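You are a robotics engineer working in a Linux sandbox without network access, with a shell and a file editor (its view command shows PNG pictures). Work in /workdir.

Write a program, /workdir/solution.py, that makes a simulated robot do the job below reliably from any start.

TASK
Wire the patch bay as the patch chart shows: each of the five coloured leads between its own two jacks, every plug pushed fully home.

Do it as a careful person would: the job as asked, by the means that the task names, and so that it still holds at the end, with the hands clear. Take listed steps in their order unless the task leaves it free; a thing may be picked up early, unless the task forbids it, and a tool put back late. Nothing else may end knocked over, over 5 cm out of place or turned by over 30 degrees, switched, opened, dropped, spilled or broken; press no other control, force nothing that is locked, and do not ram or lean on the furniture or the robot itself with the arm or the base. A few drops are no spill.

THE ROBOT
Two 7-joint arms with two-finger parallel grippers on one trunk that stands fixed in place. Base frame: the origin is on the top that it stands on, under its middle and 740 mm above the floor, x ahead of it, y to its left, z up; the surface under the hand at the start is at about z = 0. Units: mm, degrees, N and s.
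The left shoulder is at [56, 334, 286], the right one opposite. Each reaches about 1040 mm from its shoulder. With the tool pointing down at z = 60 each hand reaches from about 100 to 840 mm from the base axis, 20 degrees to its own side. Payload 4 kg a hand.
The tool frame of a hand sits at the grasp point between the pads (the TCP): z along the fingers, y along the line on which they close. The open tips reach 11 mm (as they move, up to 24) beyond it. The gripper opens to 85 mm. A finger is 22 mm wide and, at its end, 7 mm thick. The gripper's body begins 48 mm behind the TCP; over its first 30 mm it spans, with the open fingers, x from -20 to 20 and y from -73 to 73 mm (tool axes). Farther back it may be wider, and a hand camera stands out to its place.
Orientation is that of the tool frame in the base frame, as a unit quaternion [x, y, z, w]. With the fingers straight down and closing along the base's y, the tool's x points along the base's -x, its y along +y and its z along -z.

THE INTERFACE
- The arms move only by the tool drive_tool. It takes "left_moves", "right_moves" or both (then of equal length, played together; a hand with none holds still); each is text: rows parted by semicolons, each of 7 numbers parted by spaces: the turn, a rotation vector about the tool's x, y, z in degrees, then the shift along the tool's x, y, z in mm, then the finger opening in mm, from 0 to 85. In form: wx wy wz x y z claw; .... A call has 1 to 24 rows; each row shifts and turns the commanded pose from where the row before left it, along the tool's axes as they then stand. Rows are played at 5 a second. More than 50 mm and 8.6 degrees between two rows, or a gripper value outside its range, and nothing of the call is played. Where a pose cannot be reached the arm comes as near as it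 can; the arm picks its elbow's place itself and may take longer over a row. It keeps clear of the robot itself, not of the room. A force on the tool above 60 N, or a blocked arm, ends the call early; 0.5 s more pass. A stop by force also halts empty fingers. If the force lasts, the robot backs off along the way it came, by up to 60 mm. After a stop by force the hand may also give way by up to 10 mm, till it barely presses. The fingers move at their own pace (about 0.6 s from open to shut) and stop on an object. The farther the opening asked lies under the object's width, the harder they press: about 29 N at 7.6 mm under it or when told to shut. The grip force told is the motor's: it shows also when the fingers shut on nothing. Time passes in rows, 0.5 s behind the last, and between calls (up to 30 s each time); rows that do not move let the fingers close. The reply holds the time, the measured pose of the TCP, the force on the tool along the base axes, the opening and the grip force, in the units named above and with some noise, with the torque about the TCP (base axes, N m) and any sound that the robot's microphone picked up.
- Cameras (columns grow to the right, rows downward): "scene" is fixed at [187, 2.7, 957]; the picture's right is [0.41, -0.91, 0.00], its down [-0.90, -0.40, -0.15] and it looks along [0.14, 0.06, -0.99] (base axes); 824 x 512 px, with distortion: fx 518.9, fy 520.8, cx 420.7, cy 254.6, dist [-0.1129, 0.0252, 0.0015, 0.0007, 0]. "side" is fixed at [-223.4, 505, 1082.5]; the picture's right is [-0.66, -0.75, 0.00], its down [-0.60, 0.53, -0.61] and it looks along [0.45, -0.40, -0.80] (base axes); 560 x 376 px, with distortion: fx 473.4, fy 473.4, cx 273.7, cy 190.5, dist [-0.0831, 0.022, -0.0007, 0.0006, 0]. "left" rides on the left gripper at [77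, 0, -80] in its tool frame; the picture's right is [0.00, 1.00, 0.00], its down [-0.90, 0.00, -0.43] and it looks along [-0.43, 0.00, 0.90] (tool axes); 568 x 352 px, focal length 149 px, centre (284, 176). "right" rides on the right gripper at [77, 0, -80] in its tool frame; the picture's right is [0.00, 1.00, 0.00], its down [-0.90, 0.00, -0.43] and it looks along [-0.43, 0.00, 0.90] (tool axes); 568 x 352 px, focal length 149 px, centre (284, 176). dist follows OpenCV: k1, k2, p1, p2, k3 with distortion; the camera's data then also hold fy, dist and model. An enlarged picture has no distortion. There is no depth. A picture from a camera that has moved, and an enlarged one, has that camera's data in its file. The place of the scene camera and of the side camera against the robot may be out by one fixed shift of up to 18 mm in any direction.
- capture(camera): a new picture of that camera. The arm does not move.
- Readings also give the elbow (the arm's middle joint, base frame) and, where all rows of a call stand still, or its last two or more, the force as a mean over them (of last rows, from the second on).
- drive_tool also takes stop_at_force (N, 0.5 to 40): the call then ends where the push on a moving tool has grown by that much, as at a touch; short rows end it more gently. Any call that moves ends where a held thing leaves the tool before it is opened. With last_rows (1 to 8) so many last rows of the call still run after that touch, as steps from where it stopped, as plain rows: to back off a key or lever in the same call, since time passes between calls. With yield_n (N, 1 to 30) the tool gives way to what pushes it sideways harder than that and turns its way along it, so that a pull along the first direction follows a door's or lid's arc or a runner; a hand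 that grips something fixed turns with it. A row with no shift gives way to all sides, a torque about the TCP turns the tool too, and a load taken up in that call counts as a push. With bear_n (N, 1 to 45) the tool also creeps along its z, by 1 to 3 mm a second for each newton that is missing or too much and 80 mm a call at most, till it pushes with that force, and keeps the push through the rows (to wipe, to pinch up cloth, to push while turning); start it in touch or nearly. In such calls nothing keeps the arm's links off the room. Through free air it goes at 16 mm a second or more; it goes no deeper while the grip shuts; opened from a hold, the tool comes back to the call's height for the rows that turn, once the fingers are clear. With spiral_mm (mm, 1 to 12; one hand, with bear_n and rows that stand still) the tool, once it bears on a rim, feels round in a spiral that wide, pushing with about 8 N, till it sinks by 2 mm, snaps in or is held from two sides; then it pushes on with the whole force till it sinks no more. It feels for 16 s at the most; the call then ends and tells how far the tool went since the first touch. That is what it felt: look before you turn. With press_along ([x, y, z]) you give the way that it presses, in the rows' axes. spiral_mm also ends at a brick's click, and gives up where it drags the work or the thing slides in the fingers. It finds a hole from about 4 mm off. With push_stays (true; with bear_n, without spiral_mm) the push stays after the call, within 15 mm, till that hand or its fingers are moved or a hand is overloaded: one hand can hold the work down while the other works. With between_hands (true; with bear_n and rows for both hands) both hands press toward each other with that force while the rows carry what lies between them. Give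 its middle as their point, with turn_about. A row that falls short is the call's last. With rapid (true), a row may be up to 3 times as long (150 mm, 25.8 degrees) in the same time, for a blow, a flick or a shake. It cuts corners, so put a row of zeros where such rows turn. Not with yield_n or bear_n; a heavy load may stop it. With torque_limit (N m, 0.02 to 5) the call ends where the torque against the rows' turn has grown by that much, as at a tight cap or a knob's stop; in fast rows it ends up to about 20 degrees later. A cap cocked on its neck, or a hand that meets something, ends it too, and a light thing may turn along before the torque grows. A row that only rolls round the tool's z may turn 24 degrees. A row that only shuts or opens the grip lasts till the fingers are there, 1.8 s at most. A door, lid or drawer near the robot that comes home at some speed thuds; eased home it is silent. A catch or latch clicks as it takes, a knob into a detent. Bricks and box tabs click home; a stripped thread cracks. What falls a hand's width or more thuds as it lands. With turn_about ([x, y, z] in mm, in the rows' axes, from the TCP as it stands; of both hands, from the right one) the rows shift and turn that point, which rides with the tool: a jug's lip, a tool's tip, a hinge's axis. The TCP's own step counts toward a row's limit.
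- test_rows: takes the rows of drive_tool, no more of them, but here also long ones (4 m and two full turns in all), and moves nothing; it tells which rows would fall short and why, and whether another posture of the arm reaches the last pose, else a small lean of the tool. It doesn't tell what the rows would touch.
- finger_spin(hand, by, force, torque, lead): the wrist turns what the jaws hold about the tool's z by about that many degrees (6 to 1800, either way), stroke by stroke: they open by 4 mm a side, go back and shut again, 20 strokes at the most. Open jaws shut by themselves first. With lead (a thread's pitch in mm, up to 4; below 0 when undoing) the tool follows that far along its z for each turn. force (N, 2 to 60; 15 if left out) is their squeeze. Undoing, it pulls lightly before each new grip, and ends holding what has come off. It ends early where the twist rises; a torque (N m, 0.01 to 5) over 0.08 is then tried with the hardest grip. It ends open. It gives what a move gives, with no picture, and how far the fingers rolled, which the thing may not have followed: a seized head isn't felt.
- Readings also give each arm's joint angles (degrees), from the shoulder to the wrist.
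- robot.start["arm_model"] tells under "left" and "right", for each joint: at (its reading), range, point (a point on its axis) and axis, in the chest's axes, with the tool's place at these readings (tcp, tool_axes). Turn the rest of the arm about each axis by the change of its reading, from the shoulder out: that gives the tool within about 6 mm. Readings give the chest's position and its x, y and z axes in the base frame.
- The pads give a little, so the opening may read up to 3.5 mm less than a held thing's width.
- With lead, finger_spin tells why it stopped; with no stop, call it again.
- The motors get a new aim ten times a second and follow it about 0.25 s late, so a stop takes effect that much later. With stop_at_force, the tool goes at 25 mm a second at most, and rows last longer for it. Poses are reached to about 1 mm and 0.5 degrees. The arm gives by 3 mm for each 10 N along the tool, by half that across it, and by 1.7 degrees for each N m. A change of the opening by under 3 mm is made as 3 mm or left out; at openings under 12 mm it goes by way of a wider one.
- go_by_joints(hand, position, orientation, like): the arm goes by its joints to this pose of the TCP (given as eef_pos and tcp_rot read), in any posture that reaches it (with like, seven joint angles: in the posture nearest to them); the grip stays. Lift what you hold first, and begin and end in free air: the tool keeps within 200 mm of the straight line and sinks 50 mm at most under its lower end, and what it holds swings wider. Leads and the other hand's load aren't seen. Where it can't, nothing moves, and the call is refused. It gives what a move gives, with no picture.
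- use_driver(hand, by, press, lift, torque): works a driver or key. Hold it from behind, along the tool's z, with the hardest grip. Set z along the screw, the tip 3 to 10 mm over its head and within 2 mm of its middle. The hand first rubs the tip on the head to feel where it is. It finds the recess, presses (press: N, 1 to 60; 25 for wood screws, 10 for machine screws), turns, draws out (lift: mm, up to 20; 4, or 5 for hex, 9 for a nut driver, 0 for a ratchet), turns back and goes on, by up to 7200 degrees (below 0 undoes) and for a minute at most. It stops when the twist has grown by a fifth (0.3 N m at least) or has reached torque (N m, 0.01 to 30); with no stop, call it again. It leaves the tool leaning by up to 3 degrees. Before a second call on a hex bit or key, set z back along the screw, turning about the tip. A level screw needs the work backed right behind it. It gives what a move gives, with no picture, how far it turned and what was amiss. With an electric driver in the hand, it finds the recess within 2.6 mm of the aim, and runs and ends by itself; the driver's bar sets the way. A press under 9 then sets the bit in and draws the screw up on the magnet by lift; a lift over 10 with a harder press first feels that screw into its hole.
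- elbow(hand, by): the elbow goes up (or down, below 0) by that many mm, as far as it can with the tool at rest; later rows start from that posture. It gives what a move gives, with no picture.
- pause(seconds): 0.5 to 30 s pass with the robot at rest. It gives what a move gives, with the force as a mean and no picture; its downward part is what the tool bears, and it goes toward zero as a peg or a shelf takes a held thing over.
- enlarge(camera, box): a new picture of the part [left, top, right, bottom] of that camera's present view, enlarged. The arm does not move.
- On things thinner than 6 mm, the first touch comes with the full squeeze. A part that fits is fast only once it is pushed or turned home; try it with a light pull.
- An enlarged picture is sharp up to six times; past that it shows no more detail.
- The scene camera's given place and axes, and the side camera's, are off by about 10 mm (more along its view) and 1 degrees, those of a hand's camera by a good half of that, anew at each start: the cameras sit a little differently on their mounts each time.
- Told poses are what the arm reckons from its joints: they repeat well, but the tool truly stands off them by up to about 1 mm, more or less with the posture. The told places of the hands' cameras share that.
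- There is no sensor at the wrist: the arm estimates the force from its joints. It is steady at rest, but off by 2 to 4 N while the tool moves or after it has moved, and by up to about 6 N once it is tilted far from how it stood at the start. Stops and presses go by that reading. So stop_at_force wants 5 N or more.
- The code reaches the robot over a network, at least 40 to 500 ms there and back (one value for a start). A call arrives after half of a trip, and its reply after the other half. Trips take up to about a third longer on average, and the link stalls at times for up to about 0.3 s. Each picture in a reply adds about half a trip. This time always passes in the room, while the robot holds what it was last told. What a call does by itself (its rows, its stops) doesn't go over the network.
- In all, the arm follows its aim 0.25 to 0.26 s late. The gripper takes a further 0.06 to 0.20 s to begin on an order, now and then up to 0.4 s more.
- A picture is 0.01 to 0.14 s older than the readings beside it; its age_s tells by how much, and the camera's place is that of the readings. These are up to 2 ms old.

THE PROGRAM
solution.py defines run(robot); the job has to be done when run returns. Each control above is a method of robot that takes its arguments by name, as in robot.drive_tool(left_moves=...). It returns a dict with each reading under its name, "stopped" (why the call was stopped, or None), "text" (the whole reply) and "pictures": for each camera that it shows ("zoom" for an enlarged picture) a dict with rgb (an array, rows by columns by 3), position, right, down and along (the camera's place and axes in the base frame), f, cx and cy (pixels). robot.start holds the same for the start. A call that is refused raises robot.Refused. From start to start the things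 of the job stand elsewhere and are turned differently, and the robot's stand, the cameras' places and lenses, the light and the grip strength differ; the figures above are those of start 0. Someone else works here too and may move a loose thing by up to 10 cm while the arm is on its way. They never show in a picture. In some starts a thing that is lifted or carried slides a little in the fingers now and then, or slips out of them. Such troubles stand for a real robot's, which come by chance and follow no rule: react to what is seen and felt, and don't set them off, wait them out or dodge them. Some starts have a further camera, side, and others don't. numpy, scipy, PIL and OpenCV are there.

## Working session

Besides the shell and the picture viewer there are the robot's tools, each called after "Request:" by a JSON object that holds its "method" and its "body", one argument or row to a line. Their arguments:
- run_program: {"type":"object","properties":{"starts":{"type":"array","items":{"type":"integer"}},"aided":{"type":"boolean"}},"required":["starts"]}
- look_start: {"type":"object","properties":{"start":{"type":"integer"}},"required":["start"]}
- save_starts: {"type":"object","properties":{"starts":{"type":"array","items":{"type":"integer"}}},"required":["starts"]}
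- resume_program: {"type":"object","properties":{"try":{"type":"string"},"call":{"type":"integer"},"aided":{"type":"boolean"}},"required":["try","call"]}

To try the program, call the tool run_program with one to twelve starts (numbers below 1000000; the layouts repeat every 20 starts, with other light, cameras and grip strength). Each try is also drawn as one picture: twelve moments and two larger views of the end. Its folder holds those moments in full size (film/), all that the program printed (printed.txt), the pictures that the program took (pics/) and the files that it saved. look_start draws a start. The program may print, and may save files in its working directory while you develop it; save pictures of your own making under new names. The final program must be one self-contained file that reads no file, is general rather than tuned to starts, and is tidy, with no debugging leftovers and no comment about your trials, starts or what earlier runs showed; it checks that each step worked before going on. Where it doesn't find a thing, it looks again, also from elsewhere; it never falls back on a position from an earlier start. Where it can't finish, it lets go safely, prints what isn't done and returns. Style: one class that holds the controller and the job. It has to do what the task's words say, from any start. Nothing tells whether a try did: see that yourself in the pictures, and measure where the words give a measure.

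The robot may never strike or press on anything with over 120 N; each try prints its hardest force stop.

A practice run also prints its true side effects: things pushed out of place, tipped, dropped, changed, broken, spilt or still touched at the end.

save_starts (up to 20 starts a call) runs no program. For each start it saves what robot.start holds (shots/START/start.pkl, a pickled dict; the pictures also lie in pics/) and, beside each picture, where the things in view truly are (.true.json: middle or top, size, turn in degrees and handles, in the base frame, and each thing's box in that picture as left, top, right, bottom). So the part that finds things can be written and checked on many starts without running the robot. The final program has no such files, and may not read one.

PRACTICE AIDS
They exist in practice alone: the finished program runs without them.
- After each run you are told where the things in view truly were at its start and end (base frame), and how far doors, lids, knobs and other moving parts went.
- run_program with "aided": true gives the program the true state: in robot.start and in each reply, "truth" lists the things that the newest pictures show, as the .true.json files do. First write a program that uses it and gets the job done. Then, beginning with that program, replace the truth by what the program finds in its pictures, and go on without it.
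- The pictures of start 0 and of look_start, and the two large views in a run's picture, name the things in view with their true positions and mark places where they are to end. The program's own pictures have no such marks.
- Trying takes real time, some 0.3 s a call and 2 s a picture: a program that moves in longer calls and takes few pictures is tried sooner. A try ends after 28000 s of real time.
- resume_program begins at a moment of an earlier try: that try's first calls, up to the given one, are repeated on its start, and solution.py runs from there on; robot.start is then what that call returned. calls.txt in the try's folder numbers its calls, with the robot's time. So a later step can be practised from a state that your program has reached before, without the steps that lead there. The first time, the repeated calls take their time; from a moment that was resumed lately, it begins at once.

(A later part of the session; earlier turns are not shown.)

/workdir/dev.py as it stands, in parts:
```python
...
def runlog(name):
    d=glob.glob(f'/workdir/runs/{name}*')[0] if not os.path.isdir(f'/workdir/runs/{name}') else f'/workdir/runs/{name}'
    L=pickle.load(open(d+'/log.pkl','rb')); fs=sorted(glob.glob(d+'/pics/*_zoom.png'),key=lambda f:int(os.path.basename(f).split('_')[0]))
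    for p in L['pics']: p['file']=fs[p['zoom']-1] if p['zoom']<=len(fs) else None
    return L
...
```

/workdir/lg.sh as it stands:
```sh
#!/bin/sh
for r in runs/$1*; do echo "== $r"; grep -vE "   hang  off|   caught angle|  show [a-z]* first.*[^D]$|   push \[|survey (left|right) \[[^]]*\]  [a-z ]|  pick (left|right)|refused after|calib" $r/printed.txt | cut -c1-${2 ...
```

View /workdir/v/a.png

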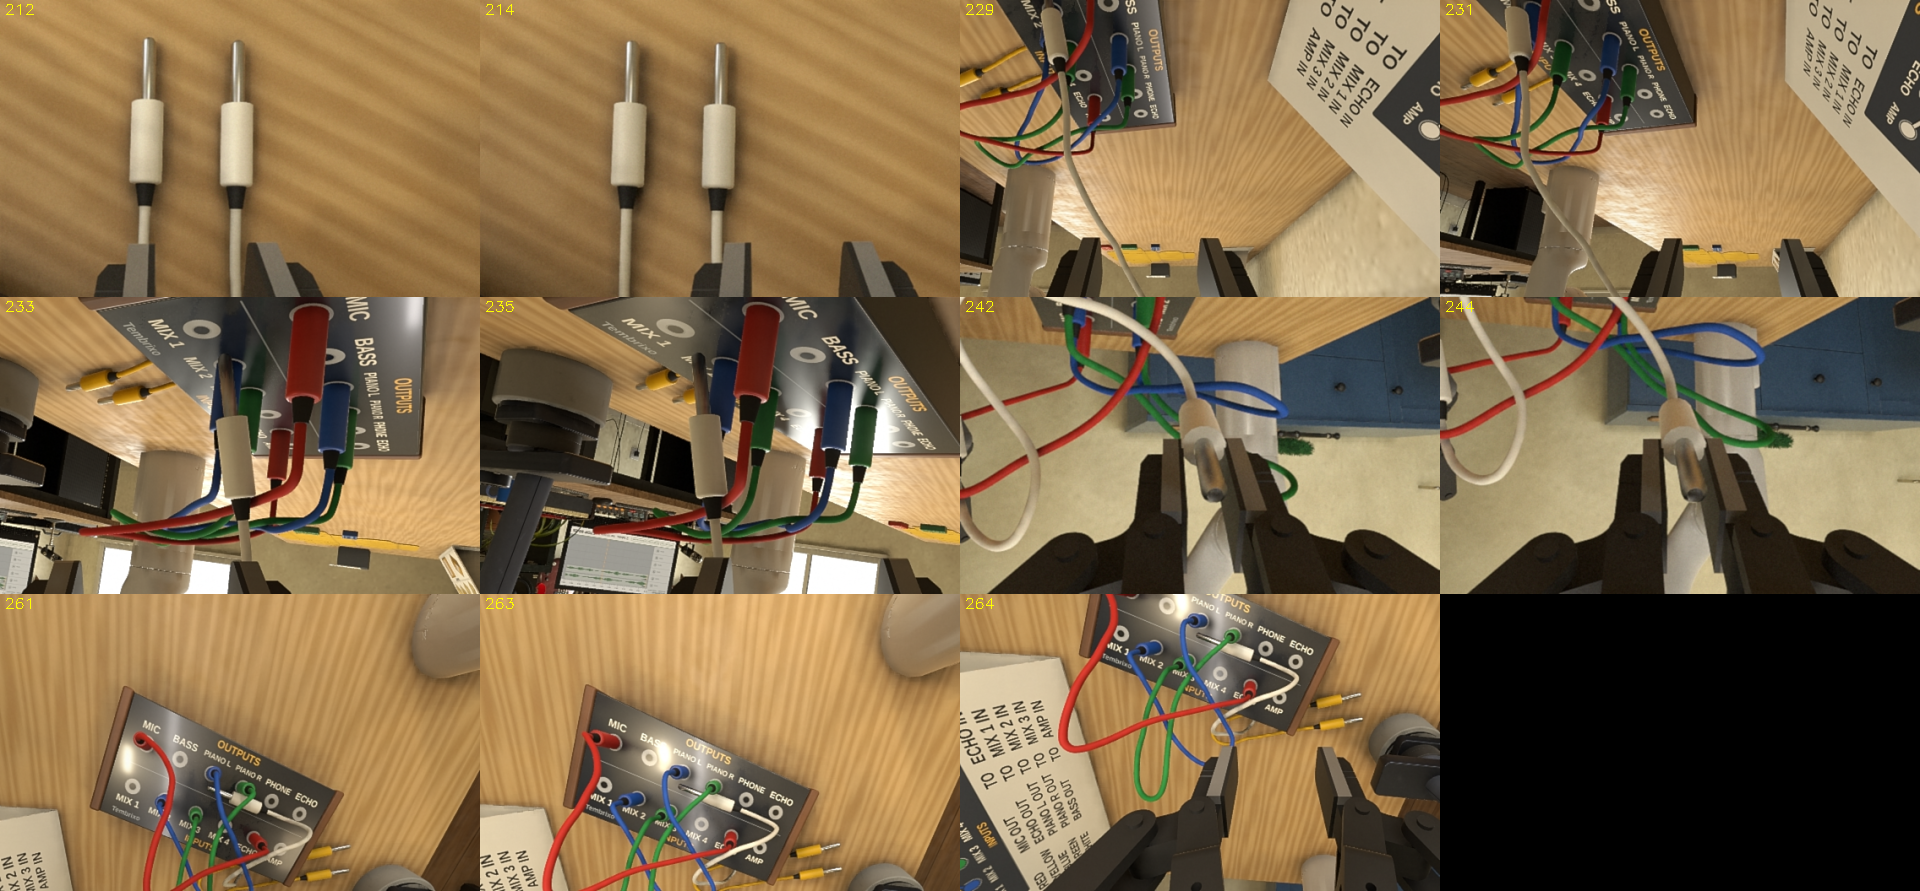

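```bash
cd /workdir; for s in 77 70 60; do ./lg.sh 041_start$s 150; done
```

```text
== runs/041_start77
[45 t142 r790] order g0.1 b2.2 w0.2 y0.3 r3.6
[45 t142 r790] WIRE green
    !! call 108 heard: pop
[108 t317 r1075]   LET GO HELD [(100, 24, 145, 'stop'), (101, 24, 170, 'stop'), (102, 24, 170, 'stop'), (103, 24, 170, 'stop'), (104, 24, 171, 'stop')
[112 t324 r1087]   BAY True [ 46.9  94.3 -13.6] 0.60
[124 t366 r1133] inspect 3:14/0.13 8:7/0.88 STRUCK {3} {8: np.float64(7.0)}
[124 t366 r1133] WIRE green
[124 t366 r1133]   PULL 8
    !! call 133 heard: pop
[184 t530 r1496] WIRE blue
[232 t672 r1745] WIRE white
[253 t725 r1824]   WORK FREE True (array([ 86.6, -67. ]), np.True_) calls 9 [ 252.9 -194.   268.1]
[276 t782 r1908]   HOLD  [ 3.5 -0.5  0.4 25.9 -0.7] 1.24 tilt 25.7 true 27 dcentre [ 2.4 -0.3  0.1]
[278 t782 r1912]   BAY True [ 1.  -4.8  2.5] 0.56
[280 t787 r1919]   HOLD  [ 3.  -0.9  0.1 26.  -0.4] 1.65 tilt 0.2 true 1 dcentre [ 2.3 -0.5  0.3]
[299 t840 r1993] WIRE yellow
[305 t852 r2006]   NOT SIGHTED [array([148.9, -32.4,   7.1, 210.1,  -0.2]), array([ 78. , -12.6,   7.2, 208.4,  -0.5])] None
[311 t859 r2015] WIRE yellow
[359 t956 r2209]   WORK FREE True (array([136.3,   2.4]), np.True_) calls 39 [346.4   5.3 268.2]
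[381 t1022 r2350]   HOLD NONE [-0.3 -0.9 -1.1 40.6  0.4] 1.03 tilt 40.5 true 41 dcentre [ 0.  -1.2  0.2]
[383 t1024 r2356]   HOLD  [ 0.5 -0.6 -1.5 40.4  0.2] 1.13 tilt 40.4 true 41 dcentre [ 0.3 -1.  -0. ]
[383 t1024 r2356]   LINE UP FAILED 6 [311.6 183.7 -99.9] 0.38 [ 0.5 -0.6 -1.5 40.4  0.2] 1.13 tilt 40.4 true 41 dcentre [ 0.3 -1.  -0. ] 13.7
[383 t1024 r2356]   HAND OVER
[408 t1083 r2466]   BAY True [ 20.3 -31.   13.6] 0.48
[427 t1138 r2552] WIRE red
[489 t1341 r2861] inspect 3:0/0.82 8:-1/0.73 7:0/0.83 2:0/0.79 11:-3/0.70 1:-1/0.85 5:-1/0.91 6:0/0.93 0:-1/0.96 10:0/0.94   
[491 t1351 r2869] END seated 10 places 7
== runs/041_start70
[50 t143 r876] order g0.1 r0.1 w2.2 b4.9 y1.3
[50 t143 r876] WIRE green
[65 t207 r940]   WORK FREE True (array([54.2, 67. ]), np.False_) calls 3 [186.7 230.7 267.4]
[89 t262 r1034]   LINE UP FAILED 3 [314.1  35.7 -86.3] 0.66 [ 3.1 -1.1  1.8  0.8 -0. ] 1.28 tilt 0.6 true 1 dcentre [ 0.8 -0.9  0.3] 14.0
[89 t262 r1034]   HAND OVER
[133 t366 r1208] WIRE red
[182 t506 r1447] WIRE white
[234 t651 r1699] WIRE blue
[286 t782 r1897] WIRE yellow
[337 t888 r2126]   WORK FREE True (array([137. , -65.7]), np.False_) calls 38 [190.4 -71.  307.4]
    !! call 339 heard: thud, thud, thud
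[353 t927 r2216]   hang NONE off [ 7.9 20.1 26.4] tilt 27 fit 0.21 edges 0.87 [0.8, 0.82, 0.82, 0.82, 0.83, 0.83, 0.86, 0.87] true tilt 7 err [ 51.4 -
[354 t932 r2219]   CATCH FAILED [(346, 40, 365, ''), (348, 40, 364, ''), (350, 40, 201, ''), (352, 40, 211, ''), (354, 40, 366, '')]
[378 t992 r2366]   HOLD NONE [ 2.6 -1.   1.1  3.  -0.7] 0.63 tilt 3.3 true 103 dcentre [ 0.8 -0.5  2.8]
[380 t994 r2371]   HOLD NONE [4.3 0.1 2.3 2.9 6.5] 0.65 tilt 6.9 true 103 dcentre [1.9 1.5 4.4]
[380 t994 r2371]   LINE UP FAILED 6 [312.   39.5 -86.1] 0.28 [4.3 0.1 2.3 2.9 6.5] 0.65 tilt 6.9 true 103 dcentre [1.9 1.5 4.4] 14.0
[380 t994 r2371]   HAND OVER
[405 t1053 r2506]   BAY True [ -3.3 -54.1   7.7] 0.38
[436 t1127 r2639] inspect 8:0/0.82 3:0/0.70 0:0/0.62 10:0/0.62 1:0/0.35 11:0/0.20 7:0/0.77 2:0/0.64 5:0/0.58 6:0/0.77 STRUCK {11} 
[436 t1127 r2639] WIRE white
[436 t1127 r2639]   PULL 1
[444 t1152 r2678]   TAKE FAILED [(437, 24, 261, ''), (440, 24, 164, ''), (442, 24, 110, ''), (443, 24, 110, ''), (444, 24, 256, '')] [317.4  51.5  71.
[459 t1195 r2716] inspect 8:0/0.81 3:0/0.85 0:-1/0.88 10:0/0.88 7:0/0.75 2:0/0.78 5:0/0.73 6:-1/0.90 1:0/0.64   
[459 t1195 r2716] WIRE white
[459 t1195 r2716]   PULL 1
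    !! call 465 heard: pop
    !! call 467 heard: pop
[519 t1337 r3033] inspect 8:0/0.82 3:0/0.77 0:0/0.80 10:0/0.80 7:0/0.79 2:0/0.78 5:0/0.75 6:0/0.83 11:-1/0.24 1:28/0.46   {1: np.float64(28.0)}
[519 t1337 r3033] WIRE white
[519 t1337 r3033]   PULL 1
[527 t1360 r3060]   TAKE FAILED [(523, 23, 180, ''), (524, 23, 130, ''), (525, 23, 119, 'stop'), (526, 23, 119, ''), (527, 23, 258, '')] [316.6  52.3 
[543 t1387 r3093] inspect 8:0/0.83 3:0/0.73 0:0/0.78 10:0/0.80 7:0/0.77 2:0/0.71 5:0/0.76 6:0/0.85 11:-1/0.24 1:27/0.39   {1: np.float64(27.0)}
[556 t1408 r3124] inspect 8:0/0.83 3:0/0.73 0:0/0.78 10:0/0.79 7:0/0.78 2:0/0.72 5:0/0.76 6:0/0.85 11:-1/0.25 1:28/0.40   {1: np.float64(28.0)}
[556 t1408 r3124] WIRE white
[556 t1408 r3124]   PULL 1
    !! call 562 heard: pop
[575 t1459 r3180] inspect 8:0/0.64 3:0/0.85 0:0/0.89 10:0/0.84 7:0/0.67 2:0/0.68 5:-1/0.85 6:-1/0.88 11:-3/0.74 1:-3/0.29   
[589 t1501 r3213] inspect 8:0/0.64 3:0/0.81 0:0/0.87 10:0/0.71 7:0/0.73 2:0/0.73 5:0/0.81 6:0/0.88 11:-1/0.63 1:15/0.43   {1: np.float64(15.0)}
[589 t1501 r3213] WIRE white
[589 t1501 r3213]   PULL 1
[599 t1525 r3245]   TAKE FAILED [(595, 23, 121, ''), (596, 22, 104, ''), (597, 0, 101, ''), (598, 23, 101, ''), (599, 23, 261, '')] [317.7  52.2  86. 
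[612 t1554 r3270] inspect 8:0/0.64 3:0/0.79 0:-3/0.70 10:0/0.74 7:0/0.73 2:0/0.74 5:0/0.80 6:0/0.80 11:-1/0.59 1:-3/0.18 STRUCK {1} 
DEV CAP
[612 t1554 r3270] END seated 9 places 11
== runs/041_start60
[47 t148 r752] order g0.1 b1.5 r0.2 w1.8 y0.6
[47 t148 r752] WIRE green
[97 t310 r1003]   HOLD  [ 0.2  0.3  0.3 -0.   0.7] 1.02 tilt 0.6 true 0 dcentre [ 0.3 -0.1  2.4]
[104 t329 r1025] WIRE blue
[154 t458 r1241] WIRE red
[188 t565 r1451]   hang NONE off [ 5.6  2.6 25.4] tilt 34 fit 0.14 edges 0.82 [0.77, 0.77, 0.79, 0.79, 0.79, 0.82, 0.82, 0.82] true tilt 11 err [-172.
[189 t573 r1463]   CATCH FAILED [(182, 40, 195, ''), (183, 40, 222, ''), (185, 40, 247, ''), (187, 40, 253, ''), (189, 40, 284, '')]
[226 t674 r1662] WIRE white
[268 t783 r1871]   ENTER  [ 0.9  1.  -9.4] 11 [300.2  33.  -90.9] [37.0, -1.32, 0.1] [ 0.1  0.   0.6  3.9 -0.2] 1.40 tilt 4.0 true 1 dcentre [ 0.3 -0.
[276 t807 r1937]   HOLD  [ 2.7 -0.1  1.4  0.1  1.3] 1.14 tilt 1.1 true 2 dcentre [-1.5  0.1  0.9]
[278 t807 r1944]   BAY True [ 8.8  1.2 -3.5] 0.34
[288 t823 r1985]   ENTER MISSED [ 0.3 -0.1 -0.8] 1 [309.   34.2 -94.4] [12.0, 0.9, 0.23] [ 2.7 -0.1  1.4  0.1  1.3] 1.14 tilt 1.1 true 2 dcentre [-1.5
[291 t826 r1996]   HOLD  [ 2.5  0.2  1.3 -0.7 -0.1] 1.06 tilt 0.8 true 2 dcentre [-1.6 -0.1  0.8]
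[311 t856 r2085]   ENTER MISSED [0.6 0.7 0.7 0.6 0.6] 1 [309.2  34.1 -94.3] [10.0, 0.4, 0.24] [ 2.5  0.2  1.3 -0.7 -0.1] 1.06 tilt 0.8 true 2 dcentre 
[316 t859 r2104]   LINE UP FAILED 1 [309.2  34.1 -94.3] 0.2 [ 1.9 -0.1  1.7 -1.4  0.2] 1.21 tilt 1.5 true 2 dcentre [-2.6 -0.2  0.5] 13.6
[319 t877 r2133] WIRE white
[319 t877 r2133]   PULL 11
[324 t898 r2156]   TAKE FAILED [(320, 23, 398, ''), (321, 24, 152, ''), (322, 24, 109, ''), (323, 24, 108, ''), (324, 24, 257, '')] [278.  -61.4  71. 
[327 t903 r2165]   BAY True [11.3 15.4  2.6] 0.47
[336 t929 r2190] inspect 8:0/0.68 3:0/0.83 2:0/0.80 7:0/0.80 0:0/0.78 10:0/0.97 11:-3/0.86   
[336 t929 r2190] WIRE white
[336 t929 r2190]   PULL 11
    !! call 342 heard: pop
[377 t1053 r2463]   HOLD  [ 2.2  1.3  3.6 -4.3 -0.4] 1.12 tilt 4.2 true 2 dcentre [-1.4  1.3 -0.3]
[383 t1063 r2488]   ENTER  [-0.6 -8.9] 1 [320.4  46.1 -92.2] [41.0, 1.06, 0.16] [ 2.2  1.3  3.6 -4.3 -0.4] 1.12 tilt 4.2 true 2 dcentre [-1.4  1.3 -0.
[389 t1078 r2527] WIRE yellow
[416 t1139 r2655]   WORK FREE True (array([ 99.1, -63.7]), np.True_) calls 15 [ 276.1 -177.6  269.2]
[438 t1202 r2753]   HOLD  [-1.9  0.   0.8 19.7  0.5] 1.27 tilt 19.7 true 23 dcentre [-2.2  0.4  2.3]
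[438 t1202 r2753]   LINE UP FAILED 6 [320.4  46.1 -92.2] [41.0, 1.06, 0.16] [-1.9  0.   0.8 19.7  0.5] 1.27 tilt 19.7 true 23 dcentre [-2.2  0.4  2.3]
[438 t1202 r2753]   HAND OVER
[489 t1337 r2948] inspect 8:0/0.58 3:0/0.41 2:0/0.67 7:0/0.63 0:0/0.73 10:0/0.61 11:0/0.44 1:28/0.39 5:0/0.78 6:0/0.73   {1: np.float64(28.0)}
[489 t1337 r2948] WIRE white
[489 t1337 r2948]   PULL 1
[496 t1367 r3005]   TAKE FAILED [(492, 22, 130, ''), (493, 23, 114, ''), (494, 6, 114, ''), (495, 23, 115, ''), (496, 23, 257, '')] [347.6 104.2  99. 
[508 t1398 r3036] inspect 8:0/0.51 3:0/0.47 2:0/0.68 7:0/0.77 0:0/0.60 10:0/0.68 11:0/0.60 5:0/0.89 6:0/0.94 1:19/0.38   {1: np.float64(19.0)}
[508 t1398 r3036] WIRE white
[508 t1398 r3036]   PULL 1
    !! call 515 stopped in row 1 (left hand): the force on the tool passed its limit at 60 N (the readings are from after the stop); the commanded pos
[517 t1422 r3078]   TAKE FAILED [(513, 23, 125, ''), (514, 23, 105, ''), (515, 7, 109, 'stop'), (516, 23, 109, ''), (517, 23, 258, '')] [347.7 104.   
[532 t1456 r3111] inspect 8:0/0.36 3:0/0.47 2:0/0.66 7:0/0.66 0:0/0.72 10:0/0.47 11:0/0.50 5:0/0.78 6:0/0.85 1:0/0.37   
[543 t1482 r3140] inspect 8:0/0.41 3:0/0.51 2:0/0.64 7:0/0.78 0:0/0.77 10:0/0.56 11:0/0.60 5:0/0.91 6:0/0.93 1:0/0.33   
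[546 t1496 r3149] END seated 10 places 9
```

```bash
cd /workdir; for s in 58 61 63 68 73 76; do ./lg.sh 041_start$s 130; done
```

```text
== runs/041_start58
[57 t168 r809] order g0.2 b0.9 r0.3 w2.7 y0.4
[57 t168 r809] WIRE green
[109 t333 r1052] WIRE blue
[118 t352 r1074]   BAY True [ 1.8 -4.3  0.1] 0.58
[159 t468 r1299]   HOLD  [-0.1 -1.3  1.9  1.4  0.5] 1.09 tilt 1.6 true 0 dcentre [-1.1 -1.1 -0.8]
[166 t489 r1329] WIRE red
[217 t641 r1595] WIRE white
[267 t789 r1842] WIRE yellow
[278 t808 r1858]   BAY True [ 4.5 -2.6  0.4] 0.49
[336 t991 r2084]   BEGIN FAILED left False [ 95.5 149.1 259.7 -17.8  -0.2  34.9] [ 82.4 145.4 233.6 -29.6   0.   35. ] None
[337 t991 r2088] inspect 3:0/0.72 8:-3/0.59 2:0/0.70 7:0/0.60 0:0/0.77 10:0/0.67 11:-3/0.58 1:0/0.59 5:0/0.82 6:0/0.83   
[342 t1004 r2097] END seated 10 places 5
== runs/041_start61
[65 t214 r887] order w0.0 r0.6 g0.3 b0.7 y0.1
[65 t214 r887] WIRE white
[98 t335 r1042]   LINE UP FAILED 11 [ 370.2  254.1 -130.8] 0.54 [-1.8 -1.   2.1 -0.1 -1.2] 1.31 tilt 1.1 true 1 dcentre [-0.1 -0.3
[98 t335 r1042]   HAND OVER
[138 t447 r1248] WIRE red
[178 t567 r1451]   LINE UP FAILED 10 [ 373.6  255.9 -131.2] [52.0, -0.25, 0.09] [-7.3 -0.5  3.8  2.  -0.7] 1.42 tilt 2.2 true 2 dc
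[181 t581 r1469] WIRE red
[181 t581 r1469]   PULL 0
    !! call 187 heard: pop
[222 t717 r1734] WIRE green
[275 t867 r1926] WIRE blue
[330 t1029 r2155] WIRE yellow
[397 t1212 r2462] inspect 11:-3/0.91 1:-2/0.73 0:-1/0.74 10:0/0.71 8:0/0.71 3:0/0.88 2:0/0.86 7:0/0.71 6:0/0.81 5:0/0.95   
[398 t1218 r2467] END seated 10 places 6
== runs/041_start63
[50 t168 r776] order b0.3 g1.6 y0.3 r3.2 w3.3
[50 t168 r776] WIRE blue
[85 t299 r974]   HOLD  [ 2.1 -1.1  1.8  7.1  0. ] 1.10 tilt 7.3 true 7 dcentre [ 0.3 -1.4  0.5]
[108 t358 r1049] WIRE green
[161 t504 r1305] WIRE yellow
[217 t678 r1603] WIRE red
[267 t841 r1863] WIRE white
[335 t1032 r2115] inspect 2:0/0.66 7:0/0.46 8:0/0.76 3:0/0.79 5:0/0.85 6:0/0.94 0:0/0.89 10:0/0.79 11:0/0.57 1:0/0.56   
[339 t1046 r2124] END seated 10 places 5
== runs/041_start68
[55 t177 r856] order r0.0 w1.3 g0.2 b1.3 y0.1
[55 t177 r856] WIRE red
[104 t338 r1089] WIRE white
[156 t492 r1338] WIRE green
[214 t667 r1653] WIRE blue
[246 t769 r1795]   HAND OVER
[260 t806 r1857]   CATCH FAILED [(253, 40, 400, ''), (254, 40, 365, ''), (256, 40, 365, ''), (258, 40, 366, ''), (260, 40, 365, ''
[300 t908 r2016] WIRE yellow
[355 t1030 r2233]   WORK FREE True (array([135.6, -39.3]), np.True_) calls 43 [334.1  28.4 267.8]
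[379 t1106 r2408]   HOLD NONE [ -1.   -0.2   2.5 -24.6   1.7] 0.80 tilt 24.9 true 59 dcentre [-4.  -0.2  9.3]
[381 t1108 r2413]   HOLD NONE [-7.6  0.6 -5.6  5.7  1.1] 0.78 tilt 5.6 true 59 dcentre [-7.8  0.5 -2.3]
[381 t1108 r2413]   LINE UP FAILED 5 [ 381.8  246.  -139.9] [33.0, -1.34, 0.13] [-7.6  0.6 -5.6  5.7  1.1] 0.78 tilt 5.6 true 59 d
[381 t1108 r2413]   HAND OVER
[409 t1187 r2552]   BAY True [ 13.4 -31.2  15.8] 0.37
[438 t1265 r2658] inspect 0:0/0.76 10:0/0.60 1:0/0.49 11:-3/0.86 8:0/0.50 3:0/0.82 7:0/0.66 2:0/0.72 6:0/0.82 5:0/0.90   
[439 t1270 r2662] END seated 10 places 5
== runs/041_start73
[46 t148 r851] order r0.0 w2.0 g0.3 b0.9 y0.1
[46 t148 r851] WIRE red
[97 t293 r1055]   PUSH FAILED [[9.6, 21.4, 8.5, 0.2, -0.2], [3.4, 16.4, 3.6, 1.2, -0.9], [2.9, 19.7, 3.1, 0.6, -0.3], [2.1, 21.4, 
[112 t319 r1112]   PUSH FAILED [[9.6, 20.2, 6.3, 0.1, -0.2], [8.7, 22.3, 6.7, 0.9, -0.6], [2.6, 18.1, 2.6, 0.9, -0.7], [2.3, 20.6,
[128 t348 r1181]   PUSH FAILED [[3.5, 12.6, 2.7, -0.6, 0.1], [3.2, 15.9, 3.6, -0.2, -0.5], [2.5, 19.3, 5.0, 0.0, -0.6], [2.4, 22.7
[142 t382 r1238] WIRE white
[191 t529 r1512] WIRE green
[248 t706 r1816] WIRE blue
[281 t810 r1960]   HAND OVER
[296 t853 r2021]   CATCH FAILED [(288, 40, 400, ''), (290, 40, 285, ''), (292, 40, 285, ''), (294, 40, 285, ''), (296, 40, 285, ''
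[309 t889 r2070]   CATCH FAILED [(301, 40, 400, ''), (303, 40, 364, ''), (305, 40, 365, ''), (307, 40, 365, ''), (309, 40, 365, ''
[315 t916 r2101]   LAID DOWN [-237.6 -165.2  207.3]
[315 t916 r2101] WIRE blue
[381 t1083 r2477]   PUSH FAILED [[6.1, 18.5, 5.2, -0.1, 0.3], [2.8, 18.0, 3.3, 0.3, -0.9], [0.7, 18.4, 3.2, 0.1, -0.6], [-1.2, 19.
    !! call 382 stopped in row 6 (right hand): the held thing left the tool; the commanded pose is now the measured one
[384 t1086 r2492]   LINE UP FAILED 2 [ 382.7  232.1 -133.5] [36.0, -1.16, 0.07] [-6.   0.1 -9.4  1.8  0.3] 1.55 tilt 1.9 true 1 dc
[387 t1098 r2514] WIRE blue
[387 t1098 r2514]   PULL 7
    !! call 394 heard: pop
[405 t1158 r2614]   CATCH FAILED [(397, 40, 400, ''), (399, 40, 382, ''), (401, 40, 383, ''), (403, 40, 382, ''), (405, 40, 382, '
[446 t1260 r2802] WIRE yellow
[476 t1334 r2963]   WORK FREE True (array([137., -67.]), np.False_) calls 18 [ 326.4 -159.4  267.6]
[499 t1402 r3067]   HOLD  [-1.2 -0.6  2.9 29.  -0.4] 1.33 tilt 28.7 true 34 dcentre [-2.1 -0.5  4.3]
[499 t1402 r3067]   LINE UP FAILED 5 [ 381.8  232.7 -133.5] [24.0, -0.66, 0.07] [-1.2 -0.6  2.9 29.  -0.4] 1.33 tilt 28.7 true 34 
[499 t1402 r3067]   HAND OVER
[526 t1462 r3174]   BAY True [-4.7 10.5 -4.2] 0.44
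[554 t1538 r3268] inspect 10:0/0.75 0:0/0.66 1:0/0.52 11:-3/0.84 3:-3/0.80 8:0/0.77 7:0/0.66 2:0/0.68 6:0/0.81 5:-3/0.94   
[557 t1546 r3274] END seated 10 places 7
== runs/041_start76
[48 t153 r752] order b0.1 g1.7 w0.2 y0.3 r3.4
[48 t153 r752] WIRE blue
[99 t319 r1001] WIRE green
[151 t455 r1226] WIRE white
[206 t632 r1556]   CATCH FAILED [(201, 40, 282, ''), (202, 0, 282, ''), (203, 40, 282, ''), (204, 40, 327, ''), (206, 40, 365, '')
[247 t750 r1799] WIRE yellow
    !! call 264 heard: thud
stopped in row 4 (right hand): the held thing le
[266 t800 r1865]   WORK FREE False (array([137. ,  17.7]), np.False_) calls 9 [346.   45.5 267.6]
[266 t800 r1865]   LIFT False [ 329.8 -306.3  320.6 -107.3   -0.3  -35. ] None [-0.3, 2.8, 2.2] 0.0
[275 t814 r1878] WIRE yellow
[288 t847 r1926]   WORK FREE True (array([137. ,  26.4]), np.False_) calls 3 [343.2  65.4 268.7]
[311 t914 r2025]   HOLD  [ 0.  -0.4  2.1 37.4  0.1] 1.31 tilt 37.4 true 39 dcentre [-0.5  0.2  1.7]
[311 t914 r2025]   LINE UP FAILED 5 [267.6  37.6 -87.4] 0.5 [ 0.  -0.4  2.1 37.4  0.1] 1.31 tilt 37.4 true 39 dcentre [-0.5  0.2  
[311 t914 r2025]   HAND OVER
[337 t978 r2138]   BAY True [19.2 -4.7  8.6] 0.37
[353 t1024 r2212] WIRE red
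[401 t1158 r2470]   ENTER  [ 0.2  0.3 -9.7] 0 [286.5  33.  -79.3] [34.0, -0.75, 0.17] [ 0.4 -1.  -0.8  5.1  0.9] 1.39 tilt 5.2 tru
[425 t1216 r2591] inspect 2:0/0.69 7:0/0.68 8:0/0.61 3:0/0.61 1:-2/0.62 11:-3/0.85 6:0/0.65 5:-3/0.90 0:0/0.71 10:0/0.85   
[428 t1224 r2597] END seated 10 places 6
```

```bash
cd /workdir; export OMP_NUM_THREADS=1; cat > t_z.py <<'E'
from dev import *
name,col=sys.argv[1:3]; L=runlog(name); last=None
for p in L['pics']:
    T=[(t['centre'],t.get('tilt')) for t in p['truth'] or [] if t['name']==(col+' plug' if col!='bay' else 'patch bay')]
    if col=='bay': T=[(t['centre'],t.get('turn'),t.get('tilt')) for t in p['truth'] or [] if t['name']=='patch bay']
    else: T=sorted(t for t in T if 55<t[0][2]<90)
    if T and T!=last and (last is None or any(t not in last for t in T)): print(p['call'],T); last=T
E
python t_z.py 041_start77 blue | head -20; grep -A12 "WIRE blue" runs/041_start77/printed.txt | grep push | cut -c1-200; python t_z.py 041_start77 bay; echo; python t_z.py 041_start70 bay
```

```text
225 [([296.0, 248.0, 62.0], 1)]
238 [([297.0, 248.0, 62.0], 1), ([336.0, 200.0, 63.0], 1)]
263 [([297.0, 245.0, 61.0], 0), ([338.0, 198.0, 62.0], 0)]
368 [([304.0, 213.0, 60.0], 0), ([354.0, 177.0, 62.0], 0)]
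[220 t635 r1695]   push [[-1.1, 10.9, 1.7, -0.0, 0.1]] 7 head -180 [ 0.5 -0.5  0.8  2.  -0.8] 1.27 tilt 1.9 true 2 dcentre [ 0.7 -0.3  0.2]
[230 t663 r1739]   push [[0.7, 12.2, 0.7, -0.3, -0.3]] 2 head 90 [ 0.6 -0.  -0.8  0.4 -0.4] 1.34 tilt 0.2 true 0 dcentre [1.6 0.5 1.3]
4 [([263.0, 92.0, 30.0], None, 1)]
89 [([263.0, 92.0, 29.0], None, 1)]
111 [([308.0, 185.0, 29.0], None, 1)]
172 [([309.0, 185.0, 29.0], None, 1)]
187 [([308.0, 186.0, 29.0], None, 1)]
263 [([311.0, 183.0, 27.0], None, 0)]
374 [([331.0, 156.0, 27.0], None, 0)]

3 [([312.0, 38.0, 27.0], None, 0)]
240 [([312.0, 38.0, 28.0], None, 0)]
279 [([312.0, 38.0, 27.0], None, 0)]
292 [([312.0, 38.0, 28.0], None, 0)]
349 [([307.0, -13.0, 27.0], None, 0)]
473 [([307.0, -12.0, 27.0], None, 0)]
568 [([306.0, -12.0, 27.0], None, 0)]
```

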